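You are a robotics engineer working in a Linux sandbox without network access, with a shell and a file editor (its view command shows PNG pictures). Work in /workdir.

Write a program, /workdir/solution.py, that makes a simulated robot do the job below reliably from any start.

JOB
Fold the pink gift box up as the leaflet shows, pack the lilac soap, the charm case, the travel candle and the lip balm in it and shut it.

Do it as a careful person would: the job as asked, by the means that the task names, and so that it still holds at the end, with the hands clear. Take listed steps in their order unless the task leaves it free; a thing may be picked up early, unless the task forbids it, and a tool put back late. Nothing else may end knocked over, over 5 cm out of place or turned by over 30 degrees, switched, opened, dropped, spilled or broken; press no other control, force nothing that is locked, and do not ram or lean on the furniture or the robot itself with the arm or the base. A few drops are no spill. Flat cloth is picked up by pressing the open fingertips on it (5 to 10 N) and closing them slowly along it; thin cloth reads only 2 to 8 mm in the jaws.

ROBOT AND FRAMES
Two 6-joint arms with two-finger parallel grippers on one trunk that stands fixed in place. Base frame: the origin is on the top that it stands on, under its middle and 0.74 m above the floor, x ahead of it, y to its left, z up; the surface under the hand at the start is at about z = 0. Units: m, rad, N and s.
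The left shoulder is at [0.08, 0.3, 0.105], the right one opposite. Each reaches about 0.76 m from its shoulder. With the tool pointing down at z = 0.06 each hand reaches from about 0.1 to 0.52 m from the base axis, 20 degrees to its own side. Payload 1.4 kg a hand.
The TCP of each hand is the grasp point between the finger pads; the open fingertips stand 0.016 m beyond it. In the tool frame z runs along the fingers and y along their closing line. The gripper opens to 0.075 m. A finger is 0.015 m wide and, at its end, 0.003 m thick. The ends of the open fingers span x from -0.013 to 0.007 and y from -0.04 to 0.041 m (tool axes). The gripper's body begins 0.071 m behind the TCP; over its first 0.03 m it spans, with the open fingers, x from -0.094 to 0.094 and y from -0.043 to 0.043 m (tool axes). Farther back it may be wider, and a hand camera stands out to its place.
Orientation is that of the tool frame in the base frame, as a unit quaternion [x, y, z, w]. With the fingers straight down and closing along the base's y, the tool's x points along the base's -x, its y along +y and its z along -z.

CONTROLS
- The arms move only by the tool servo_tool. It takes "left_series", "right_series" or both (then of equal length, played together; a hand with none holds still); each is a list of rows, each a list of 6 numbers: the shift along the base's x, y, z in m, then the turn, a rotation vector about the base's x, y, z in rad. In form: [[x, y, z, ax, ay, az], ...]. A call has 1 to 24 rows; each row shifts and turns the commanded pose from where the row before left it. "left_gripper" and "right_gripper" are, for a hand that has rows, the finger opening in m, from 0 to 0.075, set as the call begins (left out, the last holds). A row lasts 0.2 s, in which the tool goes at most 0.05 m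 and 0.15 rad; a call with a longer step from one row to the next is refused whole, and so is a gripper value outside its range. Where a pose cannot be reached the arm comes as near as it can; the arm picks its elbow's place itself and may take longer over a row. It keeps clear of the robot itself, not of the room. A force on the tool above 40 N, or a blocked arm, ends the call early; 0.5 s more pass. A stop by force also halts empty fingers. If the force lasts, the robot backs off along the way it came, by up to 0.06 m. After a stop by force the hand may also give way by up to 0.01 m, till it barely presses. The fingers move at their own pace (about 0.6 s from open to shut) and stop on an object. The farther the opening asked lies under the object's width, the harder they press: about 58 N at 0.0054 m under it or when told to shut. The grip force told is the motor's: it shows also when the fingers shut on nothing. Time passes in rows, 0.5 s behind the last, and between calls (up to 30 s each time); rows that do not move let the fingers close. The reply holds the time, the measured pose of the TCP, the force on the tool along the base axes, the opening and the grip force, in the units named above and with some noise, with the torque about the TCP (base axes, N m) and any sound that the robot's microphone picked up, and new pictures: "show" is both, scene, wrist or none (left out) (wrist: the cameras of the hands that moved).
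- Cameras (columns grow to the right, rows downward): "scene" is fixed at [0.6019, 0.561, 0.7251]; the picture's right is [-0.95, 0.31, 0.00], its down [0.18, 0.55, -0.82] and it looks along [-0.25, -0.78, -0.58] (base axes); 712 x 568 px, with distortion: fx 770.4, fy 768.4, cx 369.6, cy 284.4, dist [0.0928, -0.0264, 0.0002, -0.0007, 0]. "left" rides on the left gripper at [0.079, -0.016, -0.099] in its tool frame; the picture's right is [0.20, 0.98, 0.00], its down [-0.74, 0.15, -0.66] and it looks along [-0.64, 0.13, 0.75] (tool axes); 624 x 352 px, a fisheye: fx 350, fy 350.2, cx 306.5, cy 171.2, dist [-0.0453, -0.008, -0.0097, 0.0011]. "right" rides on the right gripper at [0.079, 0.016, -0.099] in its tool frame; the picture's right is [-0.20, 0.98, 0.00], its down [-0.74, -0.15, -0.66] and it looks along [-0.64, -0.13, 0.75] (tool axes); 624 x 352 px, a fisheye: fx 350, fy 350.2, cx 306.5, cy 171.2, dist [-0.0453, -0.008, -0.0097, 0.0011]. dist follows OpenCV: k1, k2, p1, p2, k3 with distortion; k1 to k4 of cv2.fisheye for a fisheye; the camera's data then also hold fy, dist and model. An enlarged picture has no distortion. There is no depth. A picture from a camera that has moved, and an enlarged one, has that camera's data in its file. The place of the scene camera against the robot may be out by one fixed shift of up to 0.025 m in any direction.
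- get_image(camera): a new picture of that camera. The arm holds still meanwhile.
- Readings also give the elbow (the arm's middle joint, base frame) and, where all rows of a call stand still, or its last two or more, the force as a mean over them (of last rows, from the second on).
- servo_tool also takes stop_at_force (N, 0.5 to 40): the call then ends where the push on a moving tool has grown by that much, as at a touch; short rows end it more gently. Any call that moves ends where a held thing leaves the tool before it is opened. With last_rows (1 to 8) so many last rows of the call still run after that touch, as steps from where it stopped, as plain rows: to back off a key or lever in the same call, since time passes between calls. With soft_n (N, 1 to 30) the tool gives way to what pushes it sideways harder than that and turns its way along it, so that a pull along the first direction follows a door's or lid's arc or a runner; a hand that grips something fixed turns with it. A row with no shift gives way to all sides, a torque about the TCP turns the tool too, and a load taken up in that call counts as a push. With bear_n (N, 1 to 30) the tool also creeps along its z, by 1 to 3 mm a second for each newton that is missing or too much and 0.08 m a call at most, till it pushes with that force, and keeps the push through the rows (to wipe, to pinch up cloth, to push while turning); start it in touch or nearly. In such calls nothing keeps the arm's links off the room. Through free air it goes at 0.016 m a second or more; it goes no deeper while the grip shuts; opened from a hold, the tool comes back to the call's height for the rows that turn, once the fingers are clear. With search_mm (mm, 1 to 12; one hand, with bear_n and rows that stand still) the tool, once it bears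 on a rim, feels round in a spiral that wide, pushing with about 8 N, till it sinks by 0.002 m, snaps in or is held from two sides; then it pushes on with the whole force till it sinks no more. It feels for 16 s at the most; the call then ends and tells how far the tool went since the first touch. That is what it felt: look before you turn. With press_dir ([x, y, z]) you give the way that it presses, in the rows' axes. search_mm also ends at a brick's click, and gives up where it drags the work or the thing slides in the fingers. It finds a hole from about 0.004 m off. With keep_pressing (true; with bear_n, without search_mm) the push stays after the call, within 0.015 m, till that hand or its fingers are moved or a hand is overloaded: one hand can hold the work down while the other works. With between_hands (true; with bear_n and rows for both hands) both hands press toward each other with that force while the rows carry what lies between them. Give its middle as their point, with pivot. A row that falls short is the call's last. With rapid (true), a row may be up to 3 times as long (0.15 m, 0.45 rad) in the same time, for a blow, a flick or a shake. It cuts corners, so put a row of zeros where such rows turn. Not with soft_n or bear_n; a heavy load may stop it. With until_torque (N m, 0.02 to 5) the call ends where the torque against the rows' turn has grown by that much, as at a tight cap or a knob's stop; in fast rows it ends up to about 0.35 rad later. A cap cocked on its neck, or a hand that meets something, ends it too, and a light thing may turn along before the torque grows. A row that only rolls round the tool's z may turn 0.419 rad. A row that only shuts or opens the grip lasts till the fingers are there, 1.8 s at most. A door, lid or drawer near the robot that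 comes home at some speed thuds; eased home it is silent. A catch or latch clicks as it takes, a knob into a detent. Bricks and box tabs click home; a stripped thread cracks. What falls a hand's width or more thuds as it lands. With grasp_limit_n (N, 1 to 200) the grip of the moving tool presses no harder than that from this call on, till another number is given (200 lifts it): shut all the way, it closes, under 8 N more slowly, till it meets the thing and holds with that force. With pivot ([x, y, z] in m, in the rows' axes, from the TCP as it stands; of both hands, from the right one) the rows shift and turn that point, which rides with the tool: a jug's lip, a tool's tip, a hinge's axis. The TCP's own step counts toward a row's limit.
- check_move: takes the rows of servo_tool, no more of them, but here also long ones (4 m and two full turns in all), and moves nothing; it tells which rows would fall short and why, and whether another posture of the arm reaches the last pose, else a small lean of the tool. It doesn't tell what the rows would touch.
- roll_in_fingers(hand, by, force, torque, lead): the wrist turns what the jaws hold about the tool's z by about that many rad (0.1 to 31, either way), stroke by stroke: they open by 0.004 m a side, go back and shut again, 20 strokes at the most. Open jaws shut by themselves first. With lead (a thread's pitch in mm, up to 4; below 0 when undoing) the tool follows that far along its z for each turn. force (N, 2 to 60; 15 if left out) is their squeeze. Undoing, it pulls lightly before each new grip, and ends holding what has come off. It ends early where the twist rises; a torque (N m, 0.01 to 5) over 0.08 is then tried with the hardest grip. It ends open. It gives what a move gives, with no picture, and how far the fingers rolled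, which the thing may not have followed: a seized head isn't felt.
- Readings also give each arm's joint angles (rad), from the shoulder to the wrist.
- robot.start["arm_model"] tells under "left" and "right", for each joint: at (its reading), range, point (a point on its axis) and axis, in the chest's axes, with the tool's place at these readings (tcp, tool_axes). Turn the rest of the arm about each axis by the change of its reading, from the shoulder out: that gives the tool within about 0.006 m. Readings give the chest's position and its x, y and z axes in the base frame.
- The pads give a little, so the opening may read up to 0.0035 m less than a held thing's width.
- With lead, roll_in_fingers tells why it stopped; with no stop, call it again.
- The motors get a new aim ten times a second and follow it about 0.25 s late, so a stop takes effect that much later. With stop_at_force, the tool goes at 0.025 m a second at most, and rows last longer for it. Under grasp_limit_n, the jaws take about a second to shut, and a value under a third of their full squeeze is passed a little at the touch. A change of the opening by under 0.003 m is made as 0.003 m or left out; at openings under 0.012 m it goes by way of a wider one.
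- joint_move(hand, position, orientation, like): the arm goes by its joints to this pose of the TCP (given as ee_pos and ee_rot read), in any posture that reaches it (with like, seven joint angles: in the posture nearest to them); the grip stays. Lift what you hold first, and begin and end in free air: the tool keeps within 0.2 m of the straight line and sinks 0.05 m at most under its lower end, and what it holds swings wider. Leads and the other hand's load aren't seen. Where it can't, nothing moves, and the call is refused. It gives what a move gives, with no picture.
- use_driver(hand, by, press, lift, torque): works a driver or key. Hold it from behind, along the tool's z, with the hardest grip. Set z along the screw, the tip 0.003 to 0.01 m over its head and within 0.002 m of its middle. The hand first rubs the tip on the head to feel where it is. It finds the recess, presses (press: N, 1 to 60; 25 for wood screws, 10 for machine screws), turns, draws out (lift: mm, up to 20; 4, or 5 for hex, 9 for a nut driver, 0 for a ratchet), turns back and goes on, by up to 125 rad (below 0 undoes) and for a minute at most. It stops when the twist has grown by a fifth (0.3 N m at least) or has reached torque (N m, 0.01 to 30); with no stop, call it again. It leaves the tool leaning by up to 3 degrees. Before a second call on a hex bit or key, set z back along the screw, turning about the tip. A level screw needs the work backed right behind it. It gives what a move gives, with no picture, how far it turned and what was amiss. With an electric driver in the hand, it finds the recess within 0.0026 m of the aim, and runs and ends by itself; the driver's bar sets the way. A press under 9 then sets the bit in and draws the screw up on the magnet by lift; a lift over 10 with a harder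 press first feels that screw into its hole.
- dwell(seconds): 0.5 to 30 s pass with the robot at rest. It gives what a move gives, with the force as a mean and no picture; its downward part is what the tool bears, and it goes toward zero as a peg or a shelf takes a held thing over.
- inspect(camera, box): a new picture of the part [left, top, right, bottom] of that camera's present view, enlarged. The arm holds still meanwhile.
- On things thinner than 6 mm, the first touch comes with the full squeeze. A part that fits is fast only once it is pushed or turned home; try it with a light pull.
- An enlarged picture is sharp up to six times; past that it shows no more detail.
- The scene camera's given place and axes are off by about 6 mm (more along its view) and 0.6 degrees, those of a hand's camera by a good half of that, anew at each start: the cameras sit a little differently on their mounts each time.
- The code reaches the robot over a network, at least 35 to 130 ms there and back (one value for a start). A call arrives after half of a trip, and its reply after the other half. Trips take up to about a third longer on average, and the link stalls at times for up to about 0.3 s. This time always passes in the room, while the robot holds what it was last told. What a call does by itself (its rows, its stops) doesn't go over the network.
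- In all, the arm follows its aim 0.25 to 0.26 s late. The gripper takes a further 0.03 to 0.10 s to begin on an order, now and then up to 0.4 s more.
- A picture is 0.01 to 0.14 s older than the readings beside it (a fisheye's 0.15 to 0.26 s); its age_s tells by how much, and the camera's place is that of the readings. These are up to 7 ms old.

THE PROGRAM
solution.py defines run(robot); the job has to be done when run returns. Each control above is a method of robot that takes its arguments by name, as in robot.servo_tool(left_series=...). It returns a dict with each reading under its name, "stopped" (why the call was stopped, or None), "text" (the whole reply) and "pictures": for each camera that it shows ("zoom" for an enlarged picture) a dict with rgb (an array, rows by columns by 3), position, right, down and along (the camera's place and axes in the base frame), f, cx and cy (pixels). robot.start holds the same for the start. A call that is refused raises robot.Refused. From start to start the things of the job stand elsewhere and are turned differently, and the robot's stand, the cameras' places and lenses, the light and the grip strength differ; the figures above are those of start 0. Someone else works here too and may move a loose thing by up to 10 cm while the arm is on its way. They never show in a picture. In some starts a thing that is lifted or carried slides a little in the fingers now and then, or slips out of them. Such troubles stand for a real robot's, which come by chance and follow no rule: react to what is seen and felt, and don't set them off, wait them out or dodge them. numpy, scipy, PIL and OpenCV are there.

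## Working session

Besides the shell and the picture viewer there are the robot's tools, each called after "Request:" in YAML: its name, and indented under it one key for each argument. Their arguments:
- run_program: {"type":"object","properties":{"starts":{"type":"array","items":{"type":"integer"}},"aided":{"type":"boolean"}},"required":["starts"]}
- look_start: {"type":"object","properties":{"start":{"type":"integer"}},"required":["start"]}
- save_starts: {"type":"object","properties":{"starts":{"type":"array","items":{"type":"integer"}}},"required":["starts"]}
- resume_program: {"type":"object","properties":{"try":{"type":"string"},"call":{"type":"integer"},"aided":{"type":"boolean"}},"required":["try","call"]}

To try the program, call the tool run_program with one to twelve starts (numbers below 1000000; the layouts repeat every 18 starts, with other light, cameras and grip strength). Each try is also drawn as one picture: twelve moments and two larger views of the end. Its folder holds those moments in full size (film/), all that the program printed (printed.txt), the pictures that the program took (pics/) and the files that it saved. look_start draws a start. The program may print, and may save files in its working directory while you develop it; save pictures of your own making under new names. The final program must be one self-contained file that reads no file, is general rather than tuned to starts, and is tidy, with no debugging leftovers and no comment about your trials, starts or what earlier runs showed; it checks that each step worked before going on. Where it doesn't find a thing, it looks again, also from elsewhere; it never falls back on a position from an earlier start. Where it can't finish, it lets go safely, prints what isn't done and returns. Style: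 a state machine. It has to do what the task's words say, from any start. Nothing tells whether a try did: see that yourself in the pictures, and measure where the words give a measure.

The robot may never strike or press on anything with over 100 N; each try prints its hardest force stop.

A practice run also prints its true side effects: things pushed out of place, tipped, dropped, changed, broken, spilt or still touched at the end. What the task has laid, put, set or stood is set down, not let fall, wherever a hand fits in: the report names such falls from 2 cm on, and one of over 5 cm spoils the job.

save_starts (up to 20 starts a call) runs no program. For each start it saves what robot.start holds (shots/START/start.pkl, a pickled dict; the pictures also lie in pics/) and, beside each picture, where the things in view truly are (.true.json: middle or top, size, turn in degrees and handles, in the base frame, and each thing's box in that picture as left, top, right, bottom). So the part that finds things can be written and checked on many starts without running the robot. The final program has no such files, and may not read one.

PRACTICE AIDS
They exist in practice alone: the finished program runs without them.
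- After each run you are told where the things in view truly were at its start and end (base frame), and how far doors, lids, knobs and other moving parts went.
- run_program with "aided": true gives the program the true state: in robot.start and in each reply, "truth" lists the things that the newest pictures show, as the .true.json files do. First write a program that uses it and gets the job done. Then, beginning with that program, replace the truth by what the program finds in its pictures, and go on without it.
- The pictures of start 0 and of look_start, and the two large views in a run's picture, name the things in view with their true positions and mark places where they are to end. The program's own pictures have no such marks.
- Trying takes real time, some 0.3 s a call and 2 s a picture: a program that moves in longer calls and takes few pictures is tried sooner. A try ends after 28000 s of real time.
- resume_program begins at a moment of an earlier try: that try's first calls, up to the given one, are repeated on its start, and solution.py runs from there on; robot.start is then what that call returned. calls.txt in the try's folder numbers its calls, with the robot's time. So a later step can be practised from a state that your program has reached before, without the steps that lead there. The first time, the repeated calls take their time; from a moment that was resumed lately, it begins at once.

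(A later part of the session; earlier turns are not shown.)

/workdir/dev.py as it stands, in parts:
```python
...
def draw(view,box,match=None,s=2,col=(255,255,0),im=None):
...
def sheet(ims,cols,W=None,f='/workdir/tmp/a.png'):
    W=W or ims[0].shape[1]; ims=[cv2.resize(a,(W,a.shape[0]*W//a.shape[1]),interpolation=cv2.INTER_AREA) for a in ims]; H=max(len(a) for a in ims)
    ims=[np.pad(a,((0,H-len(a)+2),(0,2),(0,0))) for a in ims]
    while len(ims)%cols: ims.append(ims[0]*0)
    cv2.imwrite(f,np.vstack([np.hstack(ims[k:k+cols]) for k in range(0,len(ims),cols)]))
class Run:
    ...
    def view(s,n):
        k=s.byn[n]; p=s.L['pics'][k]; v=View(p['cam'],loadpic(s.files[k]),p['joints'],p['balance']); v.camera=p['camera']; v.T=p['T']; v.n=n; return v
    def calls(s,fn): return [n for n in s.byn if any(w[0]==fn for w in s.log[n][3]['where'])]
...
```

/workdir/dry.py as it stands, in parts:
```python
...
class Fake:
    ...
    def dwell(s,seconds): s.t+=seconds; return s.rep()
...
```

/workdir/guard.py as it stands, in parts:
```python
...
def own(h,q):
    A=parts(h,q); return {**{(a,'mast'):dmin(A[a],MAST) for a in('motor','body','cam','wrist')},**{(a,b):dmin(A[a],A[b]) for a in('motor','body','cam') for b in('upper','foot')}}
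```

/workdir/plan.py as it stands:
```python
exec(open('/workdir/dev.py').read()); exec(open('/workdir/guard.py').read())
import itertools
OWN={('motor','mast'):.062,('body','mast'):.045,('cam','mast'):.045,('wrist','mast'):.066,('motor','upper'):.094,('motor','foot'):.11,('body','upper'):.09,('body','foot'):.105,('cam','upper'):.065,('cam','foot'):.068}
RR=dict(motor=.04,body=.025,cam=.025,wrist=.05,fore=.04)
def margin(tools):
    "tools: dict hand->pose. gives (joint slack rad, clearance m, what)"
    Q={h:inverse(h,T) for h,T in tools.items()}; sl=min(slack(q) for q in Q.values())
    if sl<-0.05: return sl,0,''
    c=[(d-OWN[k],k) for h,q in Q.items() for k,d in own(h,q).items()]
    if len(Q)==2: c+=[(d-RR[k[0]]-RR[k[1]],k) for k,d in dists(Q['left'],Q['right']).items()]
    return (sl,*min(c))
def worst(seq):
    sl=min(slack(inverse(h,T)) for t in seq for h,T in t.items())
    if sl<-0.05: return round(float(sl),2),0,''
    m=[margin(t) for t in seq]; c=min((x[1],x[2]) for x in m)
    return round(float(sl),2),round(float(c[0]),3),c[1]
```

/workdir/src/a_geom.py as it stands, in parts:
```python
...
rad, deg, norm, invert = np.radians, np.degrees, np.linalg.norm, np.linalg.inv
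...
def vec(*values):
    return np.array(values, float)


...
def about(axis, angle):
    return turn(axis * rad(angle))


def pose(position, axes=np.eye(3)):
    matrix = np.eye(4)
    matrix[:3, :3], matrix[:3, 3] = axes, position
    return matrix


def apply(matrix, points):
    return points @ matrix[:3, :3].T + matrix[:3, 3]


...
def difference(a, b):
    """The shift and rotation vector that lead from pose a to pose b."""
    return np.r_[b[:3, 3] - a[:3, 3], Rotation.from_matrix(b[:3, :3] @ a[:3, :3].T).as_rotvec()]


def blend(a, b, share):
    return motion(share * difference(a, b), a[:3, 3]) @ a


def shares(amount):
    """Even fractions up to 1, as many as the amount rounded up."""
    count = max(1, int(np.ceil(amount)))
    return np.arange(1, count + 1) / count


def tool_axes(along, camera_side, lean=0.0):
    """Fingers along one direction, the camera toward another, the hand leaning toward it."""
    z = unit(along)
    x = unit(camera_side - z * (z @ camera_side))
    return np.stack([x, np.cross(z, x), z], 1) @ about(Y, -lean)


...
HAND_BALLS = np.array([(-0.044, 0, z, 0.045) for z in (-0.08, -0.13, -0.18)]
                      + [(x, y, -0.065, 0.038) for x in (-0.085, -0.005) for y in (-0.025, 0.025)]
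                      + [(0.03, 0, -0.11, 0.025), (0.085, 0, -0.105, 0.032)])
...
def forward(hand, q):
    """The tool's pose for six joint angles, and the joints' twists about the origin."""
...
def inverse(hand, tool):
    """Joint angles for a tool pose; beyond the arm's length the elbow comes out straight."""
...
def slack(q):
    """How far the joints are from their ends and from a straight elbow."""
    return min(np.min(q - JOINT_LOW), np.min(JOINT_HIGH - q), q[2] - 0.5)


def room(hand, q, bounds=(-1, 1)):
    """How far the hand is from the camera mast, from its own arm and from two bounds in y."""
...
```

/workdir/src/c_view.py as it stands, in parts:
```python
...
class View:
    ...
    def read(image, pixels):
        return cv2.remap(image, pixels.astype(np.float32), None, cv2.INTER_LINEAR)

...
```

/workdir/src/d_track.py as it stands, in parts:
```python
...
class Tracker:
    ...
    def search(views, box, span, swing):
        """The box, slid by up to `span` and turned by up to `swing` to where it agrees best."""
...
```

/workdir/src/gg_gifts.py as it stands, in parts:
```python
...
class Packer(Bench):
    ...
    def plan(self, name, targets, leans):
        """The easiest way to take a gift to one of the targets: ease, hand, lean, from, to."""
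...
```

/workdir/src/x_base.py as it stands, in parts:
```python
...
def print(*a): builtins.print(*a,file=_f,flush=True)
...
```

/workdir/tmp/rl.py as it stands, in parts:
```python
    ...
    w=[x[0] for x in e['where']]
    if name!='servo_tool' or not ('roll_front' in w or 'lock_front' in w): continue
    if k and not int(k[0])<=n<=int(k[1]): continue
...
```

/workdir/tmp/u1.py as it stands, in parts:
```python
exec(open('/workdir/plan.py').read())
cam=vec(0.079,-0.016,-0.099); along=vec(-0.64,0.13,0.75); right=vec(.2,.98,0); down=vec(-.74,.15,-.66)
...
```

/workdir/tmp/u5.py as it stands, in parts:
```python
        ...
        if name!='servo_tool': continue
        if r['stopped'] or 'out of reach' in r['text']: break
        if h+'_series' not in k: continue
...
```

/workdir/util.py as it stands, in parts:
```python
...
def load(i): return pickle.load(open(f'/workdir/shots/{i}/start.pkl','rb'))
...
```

```bash
cd /workdir && python3 tmp/rl.py 066_start0:228:257 066_start6:235:262 066_start7:232:257 | grep -v -E "settle|releas|grip" | cut -c1-95; python3 - <<'E'
exec(open('/workdir/dev.py').read())
ims=[]
for r in ('066_start3','066_start9','066_start6','066_start7'):
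    R=Run(r)
    for n in R.calls('lock_front')[:1]: ims.append(draw(R.view(n),None,s=1.5))
sheet(ims,2)
E
```

```text
## 066_start0
228 r hold_s -36,22|-36,22 v-91 F-4,15 f90 t95 i62 s90/89 e90/90 249,6,2 h67 
229 l pinch 67,4|48,4 v45 F0,0 f89 t74 i95 s88/88 e90/90 250,6,2 h67 
230 l play 64,4|46,3 v46 F1,2 f90 t71 i98 s88/88 e90/90 249,5,2 h67 
231 l pinch 63,3|55,3 v46 F1,4 f90 t70 i110 s88/88 e90/90 249,5,2 h67 
232 r hold_s -35,22|-35,22 v-93 F-2,16 f90 t70 i110 s88/88 e90/90 249,5,2 h67 
233 l pinch 63,4|54,4 v46 F0,-1 f90 t70 i110 s88/88 e90/90 249,5,2 h67 
237 r travel 56,64|56,64 v-73 F0,0 f90 t70 i110 s88/88 e90/90 248,2,2 h67 
240 r lock_f 60,47|60,47 v-73 F2,5 f90 t70 i110 s88/88 e90/90 248,2,2 h67 
241 r lock_f 60,46|60,46 v-73 F-2,11 f90 t71 i109 s88/88 e90/90 247,2,2 h67 
242 r lock_f 60,44|60,44 v-73 F-2,19 f90 t72 i108 s88/88 e90/90 247,2,2 h67 
243 r lock_f 60,44|60,44 v-74 F-3,24 f90 t74 i107 s88/88 e90/90 247,2,2 h67 
244 r lock_f 59,42|59,42 v-73 F-2,27 f90 t76 i104 s88/88 e90/90 247,2,2 h67 
245 r lock_f 58,37|58,37 v-73 F-1,28 f90 t78 i102 s89/89 e90/90 247,2,2 h67 
246 r lock_f 60,47|60,47 v-72 F-1,3 f90 t79 i102 s89/89 e90/90 248,2,2 h67 
247 r rise 55,97|55,97 v-71 F-4,-1 f90 t79 i102 s89/89 e90/90 247,2,2 h67 
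249 l lock_f 57,5|48,5 v44 F0,0 f90 t78 i102 s89/89 e90/90 247,1,2 h67 
250 r travel 59,62|59,62 v-72 F0,0 f90 t78 i102 s89/89 e90/90 247,1,2 h67 
253 r lock_f 59,47|59,47 v-72 F1,6 f90 t79 i102 s89/89 e90/90 247,1,2 h67 
254 r lock_f 59,45|59,45 v-73 F1,14 f90 t79 i101 s89/89 e90/90 247,1,2 h67 
255 r lock_f 59,44|59,44 v-73 F0,20 f90 t80 i100 s89/89 e90/90 247,1,2 h67 click, click
256 r lock_f 59,44|59,44 v-73 F-1,25 f90 t80 i100 s89/89 e90/90 247,1,2 h67 
257 l lock_f 64,5|44,5 v45 F0,1 f90 t87 i92 s89/89 e90/90 247,1,2 h67 
## 066_start6
235 l pinch 66,7|57,7 v45 F1,0 f90 t68 i112 s88/88 e90/90 254,6,2 h67 
239 r travel 55,64|55,64 v-73 F-2,0 f90 t67 i113 s88/88 e90/90 250,-0,2 h66 
243 r lock_f 60,47|60,47 v-72 F-1,4 f90 t67 i113 s88/88 e90/90 250,-0,2 h66 
244 r lock_f 60,46|60,46 v-73 F-2,11 f90 t67 i113 s88/88 e90/90 250,-0,2 h66 
245 r lock_f 60,44|60,44 v-73 F-3,19 f90 t68 i112 s88/88 e90/90 250,-0,2 h66 
246 r lock_f 60,43|60,43 v-73 F-1,24 f90 t70 i111 s88/88 e90/90 250,-0,2 h66 
247 r lock_f 59,41|59,41 v-72 F-1,26 f90 t73 i107 s88/88 e90/90 250,-0,2 h66 
248 r lock_f 58,37|58,37 v-72 F-3,28 f90 t77 i104 s88/88 e90/90 250,-0,2 h66 
249 r lock_f 60,46|60,46 v-71 F0,2 f90 t77 i103 s89/89 e90/90 250,-0,2 h66 
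250 r rise 56,97|56,97 v-69 F-1,0 f90 t77 i103 s88/88 e90/90 250,-0,2 h67 
252 l lock_f 57,7|48,7 v44 F0,0 f90 t77 i103 s88/88 e90/90 249,-1,2 h66 
253 r travel 57,62|57,62 v-70 F2,0 f90 t77 i103 s88/88 e90/90 249,-1,2 h66 
256 r lock_f 58,46|58,46 v-73 F2,5 f90 t77 i103 s88/88 e90/90 249,-1,2 h66 
257 r lock_f 58,45|58,45 v-73 F0,13 f90 t77 i103 s88/88 e90/90 249,-1,2 h66 
258 r lock_f 58,43|58,43 v-73 F-1,20 f90 t78 i103 s88/88 e90/90 249,-1,2 h66 
259 r lock_f 58,42|58,42 v-74 F-2,24 f90 t79 i101 s89/89 e90/90 249,-1,2 h66 
260 r lock_f 58,41|58,41 v-73 F-2,27 f90 t80 i100 s89/89 e90/90 249,-1,2 h66 click, click
261 l lock_f 63,7|43,7 v42 F0,0 f90 t86 i93 s89/89 e90/90 249,-1,2 h66 
262 r lock_f 58,46|58,46 v-72 F0,2 f90 t88 i91 s89/89 e90/90 249,-1,2 h66 
## 066_start7
232 r travel 55,62|55,62 v-72 F-3,0 f90 t65 i115 s88/88 e90/90 256,-3,2 h66 
236 r lock_f 59,45|59,45 v-72 F2,5 f90 t65 i115 s88/88 e90/90 255,-3,2 h66 
237 r lock_f 59,43|59,43 v-72 F-2,12 f90 t65 i115 s88/88 e90/90 255,-3,2 h66 
238 r lock_f 59,42|59,42 v-72 F0,19 f90 t65 i115 s88/88 e90/90 255,-3,2 h66 
239 r lock_f 59,41|59,41 v-73 F-1,24 f90 t66 i114 s88/88 e90/90 255,-3,2 h66 
240 r lock_f 58,39|58,39 v-72 F-2,26 f90 t67 i113 s88/88 e90/90 255,-3,2 h66 
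241 r lock_f 57,36|57,36 v-71 F-2,29 f90 t69 i111 s88/88 e90/90 255,-3,2 h66 
242 r lock_f 59,45|59,45 v-72 F2,4 f90 t69 i111 s88/88 e90/90 255,-3,2 h66 
243 r rise 56,97|56,97 v-71 F-4,-1 f90 t69 i111 s88/88 e90/90 255,-3,2 h66 
245 l lock_f 56,4|47,4 v46 F0,0 f90 t69 i111 s88/88 e90/90 256,-5,2 h66 
246 r travel 56,60|56,60 v-70 F4,1 f90 t69 i111 s88/88 e90/90 256,-5,2 h66 
250 r lock_f 58,44|58,44 v-72 F2,5 f90 t68 i112 s88/88 e90/90 255,-5,2 h66 
251 r lock_f 58,43|58,43 v-73 F-3,11 f90 t69 i111 s88/88 e90/90 255,-5,2 h66 
252 r lock_f 58,41|58,41 v-74 F-3,19 f90 t69 i111 s88/88 e90/90 255,-5,2 h66 
253 r lock_f 58,41|58,41 v-73 F-3,23 f90 t70 i110 s88/88 e90/90 255,-5,2 h66 
254 r lock_f 58,40|58,40 v-72 F-3,26 f90 t76 i104 s88/88 e90/90 255,-5,2 h67 
255 r lock_f 57,35|57,35 v-72 F-2,28 f90 t81 i100 s89/89 e90/90 255,-5,2 h67 click, click
256 l lock_f 61,4|41,5 v46 F0,0 f90 t87 i92 s89/89 e90/90 255,-4,2 h66 
257 r lock_f 58,43|58,43 v-71 F0,2 f90 t88 i91 s89/89 e90/90 255,-5,2 h67 
```

View /workdir/tmp/a.png

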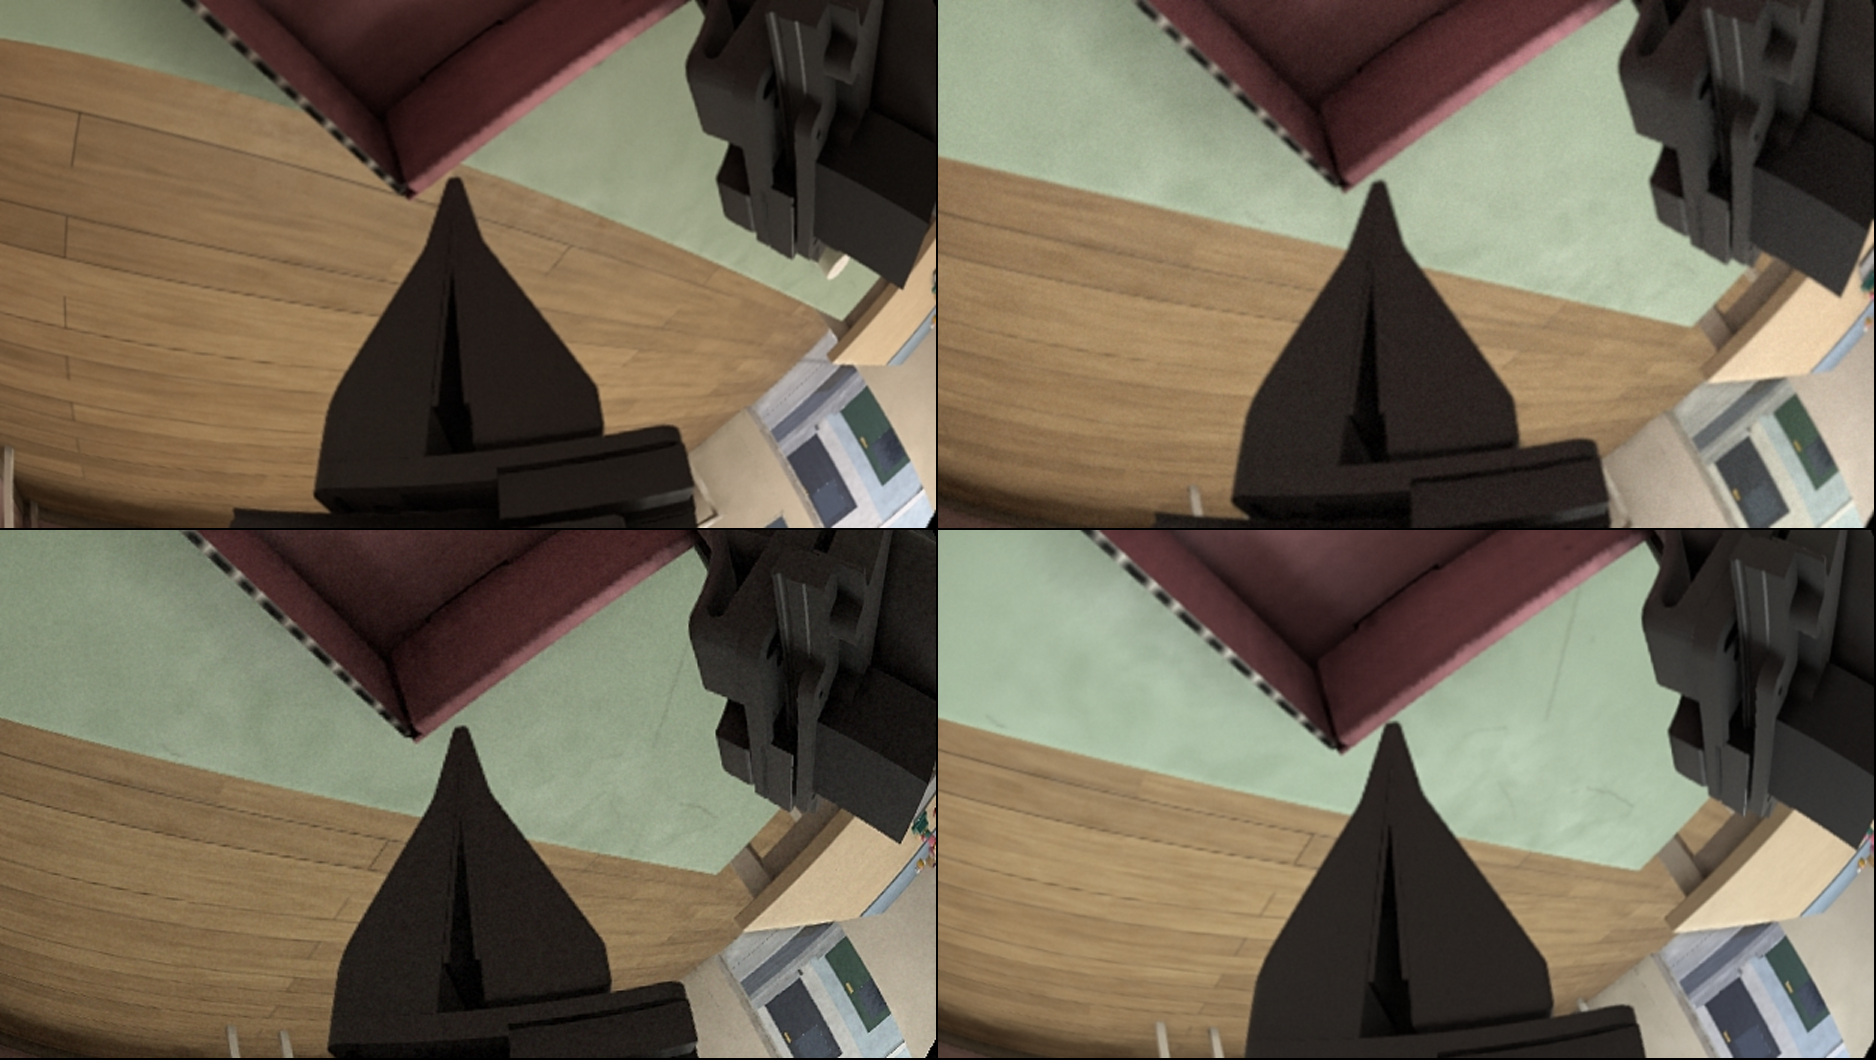

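```bash
cd /workdir && python3 - <<'E'
exec(open('/workdir/dev.py').read())
for r,a,b in (('066_start3',264,316),('066_start9',244,294),('066_start0',228,258),('065',0,999)):
    R=Run(r); print(r,[(n,e[3]['left_grasp_force'],round(e[3]['left_grip_width']*1e3,1),e[2].get('grasp_limit_n','')) for n,e in R.log.items() if a<=n<=b and 'left_series' in e[2] and any(w[0] in('pinch','lock_front') for w in e[3]['where'])])
E
```

```text
066_start3 [(264, 2.4, 29.4, ''), (265, 2.2, 29.4, ''), (267, 3.0, 16.7, ''), (268, 2.6, 16.5, ''), (269, 55.1, 8.4, ''), (271, 11.3, 9.0, 10), (287, 57.6, 8.3, 200), (288, 9.9, 9.0, 8), (300, 57.3, 8.4, 200), (301, 9.9, 9.1, 8), (314, 10.1, 9.1, ''), (315, 0.2, 30.1, 200), (316, 0.0, 30.1, '')]
066_start9 [(246, 4.6, 19.1, ''), (247, 52.2, 8.6, ''), (249, 13.1, 9.2, 10), (265, 52.3, 8.5, 200), (266, 11.4, 9.0, 8), (279, 51.7, 8.5, 200), (280, 11.6, 9.0, 8), (292, 11.2, 9.0, ''), (293, 0.5, 30.2, 200), (294, 2.0, 30.4, '')]
066_start0 [(229, 1.9, 19.2, ''), (230, 2.4, 18.4, ''), (231, 56.7, 8.5, ''), (233, 12.8, 9.2, 10), (248, 58.0, 8.4, 200), (249, 9.7, 9.2, 8), (257, 0.0, 20.2, 200)]
065 [(229, 4.0, 29.5, ''), (230, 2.4, 29.5, ''), (232, 3.2, 16.2, ''), (233, 2.9, 17.3, ''), (234, 51.1, 8.6, ''), (236, 13.2, 9.0, 10), (248, 13.0, 9.4, ''), (249, 0.1, 30.2, 200), (250, 0.0, 30.2, ''), (252, 0.1, 74.9, '')]
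```

```bash
cd /workdir
python3 - <<'E'
exec(open('/workdir/dev.py').read())
np.set_printoptions(suppress=True,linewidth=170)
for d in sorted(glob.glob('runs/06[126]*')):
    L=pickle.load(open(d+'/log.pkl','rb')); e=pickle.loads(L['snaps'][-1][1])['errors']
    print(d[5:],deg(e[:6]).round(1),deg(e[18:24]).round(1))
E
./out 066 9 . | sed -n '/== lock_front/,$p' | head -24 | cut -c1-150; cat guard.py
```

```text
061_start0 [ 0.2 -0.1  0.  -1.6  0.1  1.3] [ 0.1 -0.2  0.1 -1.8 -0.5 -2.1]
061_start10 [-0.2 -0.4  0.3 -0.3  1.6 -3.4] [-0.2  0.2  0.  -0.7  2.  -1.9]
061_start12 [ 0.2 -0.3  2.2 -0.4 -0.2 -4.6] [ 0.   0.5  1.3  1.8 -1.9 -1.2]
061_start16 [ 0.3 -0.2  0.8 -1.5 -1.3  1.8] [-0.2  0.1 -0.3 -0.5  0.6  2.1]
062_start0 [ 0.2 -0.4  0.3 -1.7  0.   1.2] [ 0.2 -0.2  0.  -1.8 -0.5 -2.1]
062_start12 [-0.7 -0.3  1.3 -0.3  0.1 -5.6] [-0.1  0.3  0.3  3.3 -1.6 -0.9]
062_start16 [ 0.2 -0.2  0.3 -1.6 -1.2  1.4] [-0.2  0.4  0.3 -1.   0.3  1.6]
062_start5 [ 0.4 -0.8  2.3  3.6 -2.3 -3.5] [ 0.5 -0.3  0.5  2.3  0.   0.4]
066_start0 [ 0.1 -0.2  0.2 -1.7 -0.1  1.2] [ 0.1 -0.4  0.3 -1.9 -0.5 -2.2]
066_start1 [ 1.1  0.1 -0.5  2.   0.4  2.2] [ 0.8 -0.5  0.9 -4.7  1.5  3.3]
066_start3 [ 0.3 -0.1  1.3  0.8 -1.   0.8] [ 0.8 -0.2  0.8  0.3 -1.9  2.8]
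066_start5 [ 0.5 -0.8  2.3  3.6 -2.3 -3.5] [ 0.5 -0.2  0.4  2.3  0.   0.4]
066_start6 [-0.4 -0.4  0.  -1.5  1.3 -1. ] [-0.1 -0.3  0.8 -1.5 -0.9 -0.9]
066_start7 [-0.8 -0.1  0.6 -3.9  0.6 -0.7] [-0.3  0.   1.  -1.2 -1.4  2.3]
066_start8 [-0.1  0.3 -0.8  0.5 -1.4  0.7] [ 0.5  0.2 -1.4  1.8 -1.4  1.9]
066_start9 [ 0.4 -0.2  0.8  1.9  2.4 -0.7] [ 0.6  0.3  0.6 -2.2  2.4 -1.6]
== lock_front 249 t455 (263,-8,2) h66 fr=90 to=68 in=112 s+88 fe+90 be+85 s-88 fe-90 be-87
  . look 254 r q0.43 +3 +16 +1.1
== lock_front 266 t475 (258,-14,2) h65 fr=90 to=66 in=113 s+88 fe+90 be+85 s-88 fe-90 be-87
  . look 268 r q0.44 +4 +15 +0.9
== lock_front 280 t490 (257,-14,2) h64 fr=90 to=66 in=114 s+88 fe+90 be+85 s-88 fe-90 be-87
  . look 282 r q0.43 +5 +14 +0.8
  . look 298 lr q0.76 +1 +6 +1.1 to 70/38 in 91/65 fe+ 90/76 fe- 95/84
== check_front 298 t514 (243,2,2) h64 fr=52 to=38 in=65 s+75 fe+76 be+85 s-70 fe-84 be-87
== raise_front 298 t514 (243,2,2) h64 fr=52 to=38 in=65 s+75 fe+76 be+85 s-70 fe-84 be-87
== roll_front 305 t530 (258,-2,2) h65 fr=51 to=37 in=64 s+75 fe+76 be+85 s-91 fe-88 be-87
  . look 307 l q0.44 +1 +2 +0.9 to 70/37 in 91/64 fe+ 90/75
== recover 327 t557 (257,-5,2) h67 fr=23 to=65 in=118 s+68 fe+94 be+85 s-85 fe-86 be-87
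!! TROUBLE the inner wall does not come down ['roll_front']
   327  (257,-5,2) h67 fr=23 to=65 in=118 s+68 fe+94 be+85 s-85 fe-86 be-87 | w 1.3 2.2 F [1, 1, 6] [-1, -1, 14]
  . look 337 lr q0.72 +0 +7 +1.0 to 74/39 in 39/69 fe+ 85/75
== raise_front 337 t568 (255,1,2) h71 fr=23 to=39 in=69 s+54 fe+75 be+85 s-54 fe-84 be-87
  >> 344 reach, approached as far as the arm can: row 8 (row 8: the arm would meet the other arm; short by 0.011 m and 0.052 rad)
== recover 344 t587 (256,-5,40) h65 nose-2 roll-21 fr=23 to=39 in=69 s+54 fe+75 be+85 s-78 fe-84 be-87
!! TROUBLE an arm fell short of its path ['raise_front', 'slide_on', 'travel', 'play']
   344  (256,-5,40) h65 nose-2 roll-21 fr=23 to=39 in=69 s+54 fe+75 be+85 s-78 fe-84 be-87 | w 43.9 2.0 F [-1, 2, -1] [0, 0, -1]
  . look 353 lr q0.74 -0 +7 +1.3 to 73/39 in 40/69
== raise_front 353 t598 (258,-4,2) h67 fr=23 to=39 in=69 s+54 fe+74 be+85 s-70 fe-84 be-87
  >> 360  reach, approached as far as the arm can: row 8 (row 8: the arm would meet the other arm; short by 0.012 m and 0.07 rad)
== recover 360 t616 (254,-7,38) h64 nose-2 roll-20 fr=23 to=39 in=69 s+54 fe+74 be+85 s-79 fe-84 be-87
def parts(h,q):
    T,_=forward(h,q); s=HANDS[h]; R1=turn(q[0]*Z); p2=shoulder(h)+R1@vec(.02,0,0); p3=p2+R1@turn(q[1]*Y)@vec(0,0,.264); R3=R1@turn((q[1]+q[2]-np.pi/2)*Y); p4=p3+R3@vec(.245,0,.06); p5=apply(T,vec(-.044,0,-.1663))
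    L=lambda a,b,n=6: np.linspace(a,b,n)
    return dict(motor=apply(T,L(vec(-.044,0,-.08),vec(-.044,0,-.18))),body=apply(T,np.array([(x,y,-.065) for x in (-.085,-.045,-.005) for y in(-.025,.025)])),cam=apply(T,L(vec(-.02,0,-.12),vec(.085,-.016*s,-.105))),
      wrist=L(p4,p5,3),fore=L(p3+R3@vec(0.04,0,.06),p4),upper=L(p2,p3,12),foot=L(shoulder(h)*(1,1,.3),shoulder(h),4))
MAST=np.r_[np.linspace(vec(0,0,0),vec(0,0,.5),30),[vec(.035*np.cos(a),.035*np.sin(a),z) for a in range(7) for z in (0.02,.06,.1)]]
def dmin(a,b): return norm(a[:,None]-b[None],axis=2).min()
def dists(ql,qr):
    A,B=parts('left',ql),parts('right',qr); K=['motor','body','cam','wrist','fore']
    o={}
    for a in K:
        for b in K: k=tuple(sorted((a,b))); o[k]=min(o.get(k,9),dmin(A[a],B[b]))
    return o
def own(h,q):
    A=parts(h,q); return {**{(a,'mast'):dmin(A[a],MAST) for a in('motor','body','cam','wrist')},**{(a,b):dmin(A[a],A[b]) for a in('motor','body','cam') for b in('upper','foot')}}
```

```bash
cd /workdir && cat > tmp/u6.py <<'E'
exec(open('/workdir/plan.py').read())
np.set_printoptions(suppress=True,linewidth=170)
for d in sorted(glob.glob('runs/0[2-9]*')):
    try: L=pickle.load(open(d+'/log.pkl','rb'))['log']
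    except Exception: continue
    last=None
    for n,name,k,r in L:
        if name=='servo_tool' and 'out of reach' in r['text'] and 'other arm' not in r['text']:
            for l in r['text'].split('\n'):
              if 'out of reach' in l:
                h='left' if l.startswith('left') else 'right'
                T=pose(r[h+'_ee_pos'],Rotation.from_quat(r[h+'_ee_rot']).as_matrix()); q=inverse(h,T)
                if last is not None and norm(q-last)<0.1: continue
                last=q; o=own(h,q); B=apply(T,HAND_BALLS[:,:3]); i=np.argmin(norm(B[:,:2],axis=1)-HAND_BALLS[:,3])
                print(d[5:8],n,h[0],'body' if "robot's body" in l else l[l.index('(')+8:][:25],T[:3,3].round(3),q.round(2),'room %.3f'%room(h,q),i,B[i].round(3),'wr',apply(T,vec(-.044,0,-.1663)).round(2))
E
python3 tmp/u6.py; python3 - <<'E'
exec(open('/workdir/dev.py').read())
sheet([cv2.imread(sorted(glob.glob(f'/workdir/runs/066_start{s}/film/*'))[-1]) for s in (5,8)],2,800)
print(sorted(glob.glob(f'/workdir/runs/066_start5/film/*')))
E
```

```text
025 92 l body [0.123 0.03  0.026] [-1.26 -0.14  2.37  0.61  0.12 -1.35] room -0.033 8 [0.018 0.044 0.111] wr [0.13 0.08 0.19]
062 39 l body [0.103 0.077 0.077] [-1.73 -0.01  2.11  1.12  0.29  0.85] room -0.053 4 [0.027 0.01  0.12 ] wr [0.02 0.05 0.22]
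062 66 l body [0.057 0.086 0.131] [-1.58 -0.1   1.89  1.3  -0.02  0.05] room -0.030 3 [0.028 0.006 0.201] wr [0.06 0.05 0.3 ]
066 37 l body [0.125 0.074 0.08 ] [-1.73 -0.13  2.24  1.04  0.38  1.24] room -0.040 4 [0.026 0.038 0.113] wr [0.02 0.08 0.22]
066 64 l body [0.094 0.094 0.099] [-1.77 -0.16  2.13  1.19  0.24  0.89] room -0.027 4 [0.016 0.034 0.149] wr [0.02 0.08 0.25]
066 22 r body [ 0.044 -0.129  0.022] [ 1.2  -0.23  2.51  0.92  0.23  1.17] room 0.035 6 [ 0.063 -0.106  0.085] wr [ 0.13 -0.13  0.17]
['/workdir/runs/066_start5/film/00_0s.png', '/workdir/runs/066_start5/film/01_12s.png', '/workdir/runs/066_start5/film/02_29s.png', '/workdir/runs/066_start5/film/03_51s.png', '/workdir/runs/066_start5/film/04_68s.png', '/workdir/runs/066_start5/film/05_85s.png', '/workdir/runs/066_start5/film/06_98s.png', '/workdir/runs/066_start5/film/07_125s.png', '/workdir/runs/066_start5/film/08_144s.png', '/workdir/runs/066_start5/film/09_171s.png', '/workdir/runs/066_start5/film/10_187s.png', '/workdir/runs/066_start5/film/11_221s.png']
```

View /workdir/tmp/a.png

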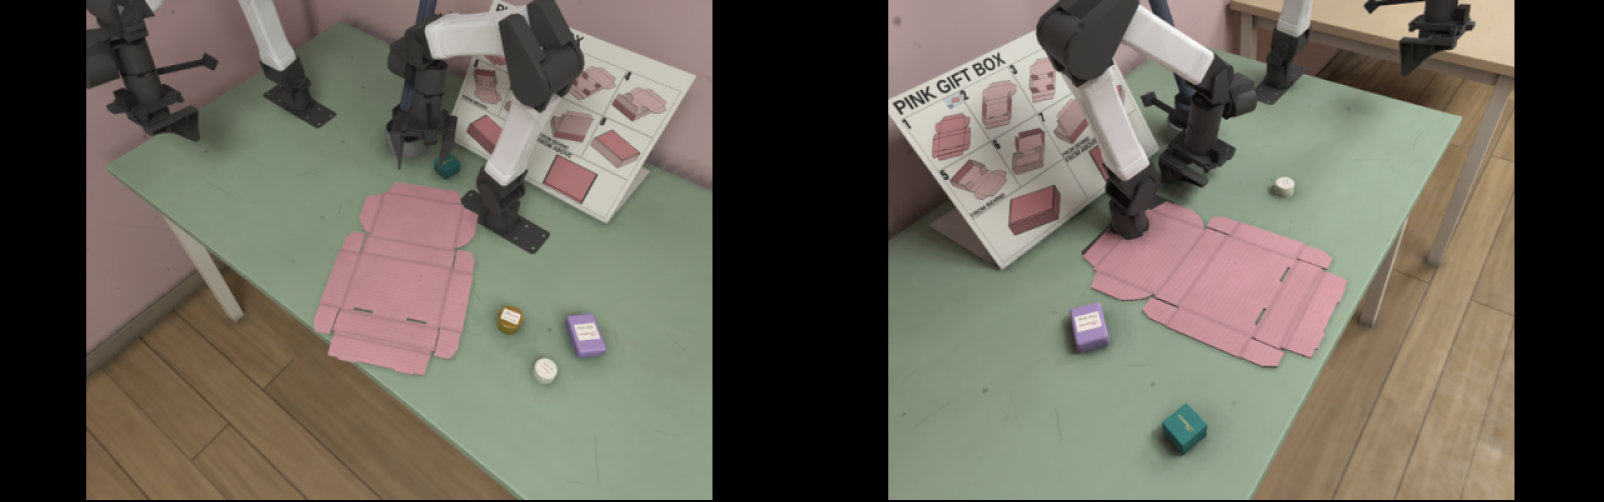

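```bash
cd /workdir && cat > exp/guardmap.py <<'E'
import pickle
def run(robot):
    rng=np.random.default_rng(1); r=robot.dwell(seconds=0.5); h='left'; out=[]
    T0=pose(r[h+'_ee_pos'],Rotation.from_quat(r[h+'_ee_rot']).as_matrix()); q0=inverse(h,T0)
    while len(out)<700:
        A=about(Z,rng.uniform(0,360))@tool_axes(-Z,X,rng.choice([-25,-12,0,12,26,40]))
        if len(out)%2:
            end=vec(rng.uniform(-0.03,0.1),rng.uniform(0.0,0.2),rng.uniform(0.03,0.12)); way=vec(0.16,0,0)
        else:
            end=vec(rng.uniform(-0.02,0.14),rng.uniform(0.03,0.2),0.0); way=vec(0,0,0.08)
        line=[pose(end+s*way,A) for s in np.linspace(1,0,17)]
        Q=[inverse(h,T) for T in line]
        if min(slack(q) for q in Q)<0.03 or room(h,Q[0])<0.0: continue
        mid=[q0+s*(Q[0]-q0) for s in shares(6)]
        if min(room(h,q) for q in mid)<0: continue
        P=[T0]+[forward(h,q)[0] for q in mid]+line[1:]
        try: c=robot.check_move(left_series=[difference(a,b).tolist() for a,b in zip(P,P[1:])])
        except robot.Refused as e: c={'text':'refused '+str(e)}
        out.append((P,c))
    pickle.dump(out,open('guard.pkl','wb'))
E
cat src/a_geom.py exp/guardmap.py > solution.py
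```

```text
(no output)
```

Request:
run_program:
  starts: [8]
  aided: true

```text
start 8: the program ran to its end; ended at 61 s after 701 calls; force stops 0; side effects: none; picture: runs/067_start8/film.png
truly, at the start (base frame, m): pink gift box middle [0.298, -0.315, 0.002], turned 94.0 degrees; lilac soap middle [0.15, -0.521, 0.013], turned -130.0 degrees; pink gift box inside top [0.296, -0.316, 0.003], turned 94.0 degrees; charm case middle [0.367, -0.587, 0.015], turned 163.0 degrees; travel candle middle [0.04, -0.126, 0.014], turned 0.0 degrees; lip balm middle [0.256, -0.065, 0.012], turned 129.0 degrees; pink gift box front wall middle [0.386, -0.31, 0.002], turned to -0.0 degrees (shut 90.0, open 0.0); pink gift box wall top middle [0.411, -0.308, 0.002], turned to -0.0 degrees (shut 90.0, open 0.0); pink gift box inner wall middle [0.435, -0.306, 0.002], turned to 0.0 degrees (shut 90.0, open 0.0); pink gift box right front ear middle [0.381, -0.197, 0.002], turned to -0.0 degrees (shut 90.0, open 0.0); pink gift box left front ear middle [0.396, -0.422, 0.002], turned to -0.0 degrees (shut 90.0, open 0.0); pink gift box right side middle [0.29, -0.203, 0.002], turned to 0.0 degrees (shut 90.0, open 0.0); pink gift box left side middle [0.306, -0.428, 0.002], turned to 0.0 degrees (shut 90.0, open 0.0); pink gift box back wall middle [0.21, -0.321, 0.002], turned to -0.0 degrees (shut 90.0, open 0.0); pink gift box right back ear middle [0.203, -0.209, 0.002], turned to 0.0 degrees (shut 90.0, open 0.0); pink gift box left back ear middle [0.218, -0.434, 0.002], turned to 0.0 degrees (shut 90.0, open 0.0)
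truly, at the end (base frame, m): pink gift box middle [0.298, -0.315, 0.002], turned 94.0 degrees; lilac soap middle [0.15, -0.521, 0.013], turned -130.0 degrees; pink gift box inside top [0.296, -0.316, 0.003], turned 94.0 degrees; charm case middle [0.367, -0.587, 0.015], turned 163.0 degrees; travel candle middle [0.04, -0.126, 0.014], turned 0.0 degrees; lip balm middle [0.256, -0.065, 0.012], turned 129.0 degrees; pink gift box front wall middle [0.386, -0.31, 0.002], turned to -0.0 degrees (shut 90.0, open 0.0); pink gift box wall top middle [0.411, -0.308, 0.002], turned to -0.0 degrees (shut 90.0, open 0.0); pink gift box inner wall middle [0.435, -0.306, 0.002], turned to 0.0 degrees (shut 90.0, open 0.0); pink gift box right front ear middle [0.381, -0.197, 0.002], turned to -0.0 degrees (shut 90.0, open 0.0); pink gift box left front ear middle [0.396, -0.422, 0.002], turned to -0.0 degrees (shut 90.0, open 0.0); pink gift box right side middle [0.29, -0.203, 0.002], turned to 0.0 degrees (shut 90.0, open 0.0); pink gift box left side middle [0.306, -0.428, 0.002], turned to 0.0 degrees (shut 90.0, open 0.0); pink gift box back wall middle [0.21, -0.321, 0.002], turned to -0.0 degrees (shut 90.0, open 0.0); pink gift box right back ear middle [0.203, -0.209, 0.002], turned to 0.0 degrees (shut 90.0, open 0.0); pink gift box left back ear middle [0.218, -0.434, 0.002], turned to 0.0 degrees (shut 90.0, open 0.0)
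truly, parts that move: pink gift box front wall turns from 90 (shut) to 0 (open) degrees: -0 at the start, -0 to -0 on the way, -0 at the end; pink gift box wall top turns from 90 (shut) to 0 (open) degrees: -0 at the start, -0 to -0 on the way, -0 at the end; pink gift box inner wall turns from 90 (shut) to 0 (open) degrees: 0 at the start, 0 to 0 on the way, 0 at the end; pink gift box right front ear turns from 90 (shut) to 0 (open) degrees: -0 at the start, -0 to -0 on the way, -0 at the end; pink gift box left front ear turns from 90 (shut) to 0 (open) degrees: -0 at the start, -0 to -0 on the way, -0 at the end; pink gift box right side turns from 90 (shut) to 0 (open) degrees: 0 at the start, 0 to 0 on the way, 0 at the end; pink gift box left side turns from 90 (shut) to 0 (open) degrees: 0 at the start, 0 to 0 on the way, 0 at the end; pink gift box back wall turns from 90 (shut) to 0 (open) degrees: -0 at the start, -0 to -0 on the way, -0 at the end
```

```bash
cd /workdir && cat > tmp/u7.py <<'E'
exec(open('/workdir/dev.py').read())
import re
D=pickle.load(open('runs/067_start8/guard.pkl','rb'))
k=0
for P,c in D:
    if 'short' in c['text'] and k<2: print({a:str(b)[:420] for a,b in c.items()}); k+=1
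print([c for P,c in D if 'short by' not in c['text']][0])
print(Counter(x for P,c in D for x in set(re.findall(r'row \d+: ([^;]*);',c['text']))))
E
python3 tmp/u7.py
```

```text
{'stopped': 'None', 'text': "left hand would fall short: row 16, 17, 18, 19, 20, 21, 22 (row 16: the arm would meet the robot's body; short by 0.007 m and 0.0 rad; no clear posture reaches the last pose from here)", 'left hand would fall short': "row 16, 17, 18, 19, 20, 21, 22 (row 16: the arm would meet the robot's body; short by 0.007 m and 0.0 rad; no clear posture reaches the last pose from here)", 'truth': "[{'name': 'pink gift box', 'centre': [0.298, -0.315, 0.002], 'size': [0.183, 0.133, 0.003], 'yaw': 94.0, 'tilt': 0, 'foot_top_z': [0.0, 0.003]}, {'name': 'lilac soap', 'centre': [0.15, -0.521, 0.013], 'size': [0.048, 0.072, 0.026], 'yaw': -130.0, 'tilt': 0, 'foot_top_z': [0.0, 0.026]}, {'name': 'pink gift box inside', 'top': [0.296, -0.316, 0.003], 'size': [0.156, 0.096], 'yaw': 94.0}, {'name': 'charm case', 'centre'", 'pictures': '{}'}
{'stopped': 'None', 'text': "left hand would fall short: row 8, 9, 10, 11, 12, 13, 14, 15, 16, 17, 18, 19, 20, 21, 22 (row 8: the arm would meet the robot's body; short by 0.006 m and 0.0 rad; no clear posture reaches the last pose from here)", 'left hand would fall short': "row 8, 9, 10, 11, 12, 13, 14, 15, 16, 17, 18, 19, 20, 21, 22 (row 8: the arm would meet the robot's body; short by 0.006 m and 0.0 rad; no clear posture reaches the last pose from here)", 'truth': "[{'name': 'pink gift box', 'centre': [0.298, -0.315, 0.002], 'size': [0.183, 0.133, 0.003], 'yaw': 94.0, 'tilt': 0, 'foot_top_z': [0.0, 0.003]}, {'name': 'lilac soap', 'centre': [0.15, -0.521, 0.013], 'size': [0.048, 0.072, 0.026], 'yaw': -130.0, 'tilt': 0, 'foot_top_z': [0.0, 0.026]}, {'name':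 'pink gift box inside', 'top': [0.296, -0.316, 0.003], 'size': [0.156, 0.096], 'yaw': 94.0}, {'name': 'charm case', 'centre'", 'pictures': '{}'}
{'stopped': None, 'text': 'every row is in reach', 'every row is in reach': '', 'truth': [{'name': 'pink gift box', 'centre': [0.298, -0.315, 0.002], 'size': [0.183, 0.133, 0.003], 'yaw': 94.0, 'tilt': 0, 'foot_top_z': [0.0, 0.003]}, {'name': 'lilac soap', 'centre': [0.15, -0.521, 0.013], 'size': [0.048, 0.072, 0.026], 'yaw': -130.0, 'tilt': 0, 'foot_top_z': [0.0, 0.026]}, {'name': 'pink gift box inside', 'top': [0.296, -0.316, 0.003], 'size': [0.156, 0.096], 'yaw': 94.0}, {'name': 'charm case', 'centre': [0.367, -0.587, 0.015], 'size': [0.042, 0.042, 0.03], 'yaw': 163.0, 'tilt': 0, 'foot_top_z': [0.0, 0.03]}, {'name': 'travel candle', 'centre': [0.04, -0.126, 0.014], 'size': [0.044, 0.044, 0.028], 'yaw': 0.0, 'tilt': 0, 'foot_top_z': [0.0, 0.028]}, {'name': 'lip balm', 'centre': [0.256, -0.065, 0.012], 'size': [0.036, 0.036, 0.024], 'yaw': 129.0, 'tilt': 0, 'foot_top_z': [0.0, 0.024]}, {'name': 'pink gift box front wall', 'centre': [0.386, -0.31, 0.002], 'moves': 'turns', 'axis': [0.07, -1.0, 0.0], 'pivot': [0.364, -0.311, 0.002], 'now': -0.0, 'shut_open': [90.0, 0.0]}, {'name': 'pink gift box wall top', 'centre': [0.411, -0.308, 0.002], 'moves': 'turns', 'axis': [0.07, -1.0, 0.0], 'pivot': [0.407, -0.308, 0.002], 'now': -0.0, 'shut_open': [90.0, 0.0]}, {'name': 'pink gift box inner wall', 'centre': [0.435, -0.306, 0.002], 'handles': [[0.448, -0.305, 0.002]], 'moves': 'turns', 'axis': [0.07, -1.0, 0.0], 'pivot': [0.414, -0.308, 0.002], 'now': 0.0, 'shut_open': [90.0, 0.0]}, {'name': 'pink gift box right front ear', 'centre': [0.381, -0.197, 0.002], 'handles': [[0.402, -0.2, 0.002]], 'moves': 'turns', 'axis': [0.07, -1.0, 0.0],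 'pivot': [0.354, -0.198, 0.002], 'now': -0.0, 'shut_open': [90.0, 0.0]}, {'name': 'pink gift box left front ear', 'centre': [0.396, -0.422, 0.002], 'handles': [[0.416, -0.412, 0.002]], 'moves': 'turns', 'axis': [0.07, -1.0, 0.0], 'pivot': [0.369, -0.425, 0.002], 'now': -0.0, 'shut_open': [90.0, 0.0]}, {'name': 'pink gift box right side', 'centre': [0.29, -0.203, 0.002], 'moves': 'turns', 'axis': [1.0, 0.07, 0.0], 'pivot': [0.292, -0.224, 0.002], 'now': 0.0, 'shut_open': [90.0, 0.0]}, {'name': 'pink gift box left side', 'centre': [0.306, -0.428, 0.002], 'moves': 'turns', 'axis': [-1.0, -0.07, 0.0], 'pivot': [0.304, -0.407, 0.002], 'now': 0.0, 'shut_open': [90.0, 0.0]}, {'name': 'pink gift box back wall', 'centre': [0.21, -0.321, 0.002], 'moves': 'turns', 'axis': [-0.07, 1.0, 0.0], 'pivot': [0.232, -0.32, 0.002], 'now': -0.0, 'shut_open': [90.0, 0.0]}, {'name': 'pink gift box right back ear', 'centre': [0.203, -0.209, 0.002], 'handles': [[0.185, -0.214, 0.002]], 'moves': 'turns', 'axis': [-0.07, 1.0, 0.0], 'pivot': [0.227, -0.206, 0.002], 'now': 0.0, 'shut_open': [90.0, 0.0]}, {'name': 'pink gift box left back ear', 'centre': [0.218, -0.434, 0.002], 'handles': [[0.199, -0.426, 0.002]], 'moves': 'turns', 'axis': [-0.07, 1.0, 0.0], 'pivot': [0.243, -0.433, 0.002], 'now': 0.0, 'shut_open': [90.0, 0.0]}], 'pictures': {}}
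Counter({"the arm would meet the robot's body": 395})
```

```bash
cd /workdir && cat > tmp/u7.py <<'E'
exec(open('/workdir/dev.py').read())
import re
np.set_printoptions(suppress=True,linewidth=170,precision=3)
D=pickle.load(open('runs/067_start8/guard.pkl','rb')); HIT=[];FREE=[]
for P,c in D:
    m=re.search(r'\(row (\d+): .*?short by ([\d.]+) m',c['text'])
    if not m: FREE+=P[6::4]; continue
    k=int(m[1]); s=float(m[2])
    if k<=6: continue
    step=norm(P[k][:3,3]-P[k-1][:3,3]); HIT.append(blend(P[k],P[k-1],min(1,s/step))); FREE+=P[6:k:2]
HIT=np.array(HIT);FREE=np.array(FREE)
if __name__=='__main__':
    r=np.array([room('left',inverse('left',T)) for T in HIT]); print(len(HIT),np.percentile(r,[0,10,25,50,75,90,95,100]))
    r2=np.array([room('left',inverse('left',T)) for T in FREE]); print(len(FREE),np.percentile(r2,[0,1,5,10,25,50]))
    for i in np.argsort(-r)[:14]: T=HIT[i]; print('%.3f'%r[i],T[:3,3],'cam',apply(T,vec(.079,-.016,-.099)),'wr',apply(T,vec(-.044,0,-.1663)),inverse('left',T).round(1))
E
python3 tmp/u7.py
```

```text
379 [-0.059 -0.037 -0.016  0.002  0.015  0.027  0.032  0.047]
3234 [-0.052 -0.038 -0.018 -0.009  0.005  0.021]
0.047 [0.08  0.129 0.015] cam [0.056 0.106 0.138] wr [0.186 0.159 0.147] [-0.8 -0.1  2.5  0.9 -0.4 -1.1]
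0.045 [0.17  0.168 0.031] cam [0.217 0.204 0.144] wr [0.099 0.138 0.184] [-1.3 -0.3  2.5  1.   0.2  1.4]
0.045 [0.082 0.152 0.044] cam [0.048 0.15  0.167] wr [0.182 0.107 0.176] [-1.   0.1  2.3  1.2 -0.2 -0.5]
0.043 [0.109 0.141 0.013] cam [0.062 0.105 0.126] wr [0.181 0.17  0.167] [-0.8 -0.2  2.5  0.9 -0.2 -1.2]
0.042 [0.08  0.146 0.033] cam [0.022 0.142 0.146] wr [0.156 0.131 0.187] [-1.1 -0.2  2.4  1.  -0.2 -0.8]
0.039 [0.014 0.146 0.03 ] cam [-0.102  0.151  0.084] wr [-0.019  0.152  0.199] [-2.1 -0.3  2.5  1.1  0.4 -1.9]
0.039 [0.095 0.137 0.028] cam [0.001 0.105 0.108] wr [0.103 0.138 0.2  ] [-1.3 -0.4  2.5  1.   0.2 -1.5]
0.037 [0.048 0.152 0.074] cam [-0.025  0.187  0.173] wr [0.083 0.126 0.24 ] [-1.4 -0.4  2.3  1.2  0.  -0.8]
0.037 [0.095 0.143 0.038] cam [-0.001  0.117  0.118] wr [0.103 0.144 0.209] [-1.3 -0.4  2.5  1.   0.2 -1.4]
0.037 [0.027 0.154 0.075] cam [-0.031  0.161  0.188] wr [0.098 0.123 0.229] [-1.4 -0.3  2.3  1.2 -0.2 -0.9]
0.036 [0.052 0.155 0.07 ] cam [0.019 0.164 0.193] wr [0.132 0.078 0.202] [-1.3  0.   2.2  1.3 -0.2 -0.5]
0.035 [-0.008  0.16   0.024] cam [-0.12   0.188  0.078] wr [-0.039  0.172  0.193] [-2.2 -0.3  2.5  1.1  0.4 -1.9]
0.035 [0.036 0.147 0.055] cam [-0.02   0.165  0.168] wr [0.101 0.104 0.209] [-1.4 -0.2  2.3  1.1 -0.1 -0.8]
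0.035 [0.032 0.15  0.073] cam [0.148 0.144 0.127] wr [0.065 0.144 0.242] [-1.5 -0.4  2.3  1.3 -0.4  1.8]
```

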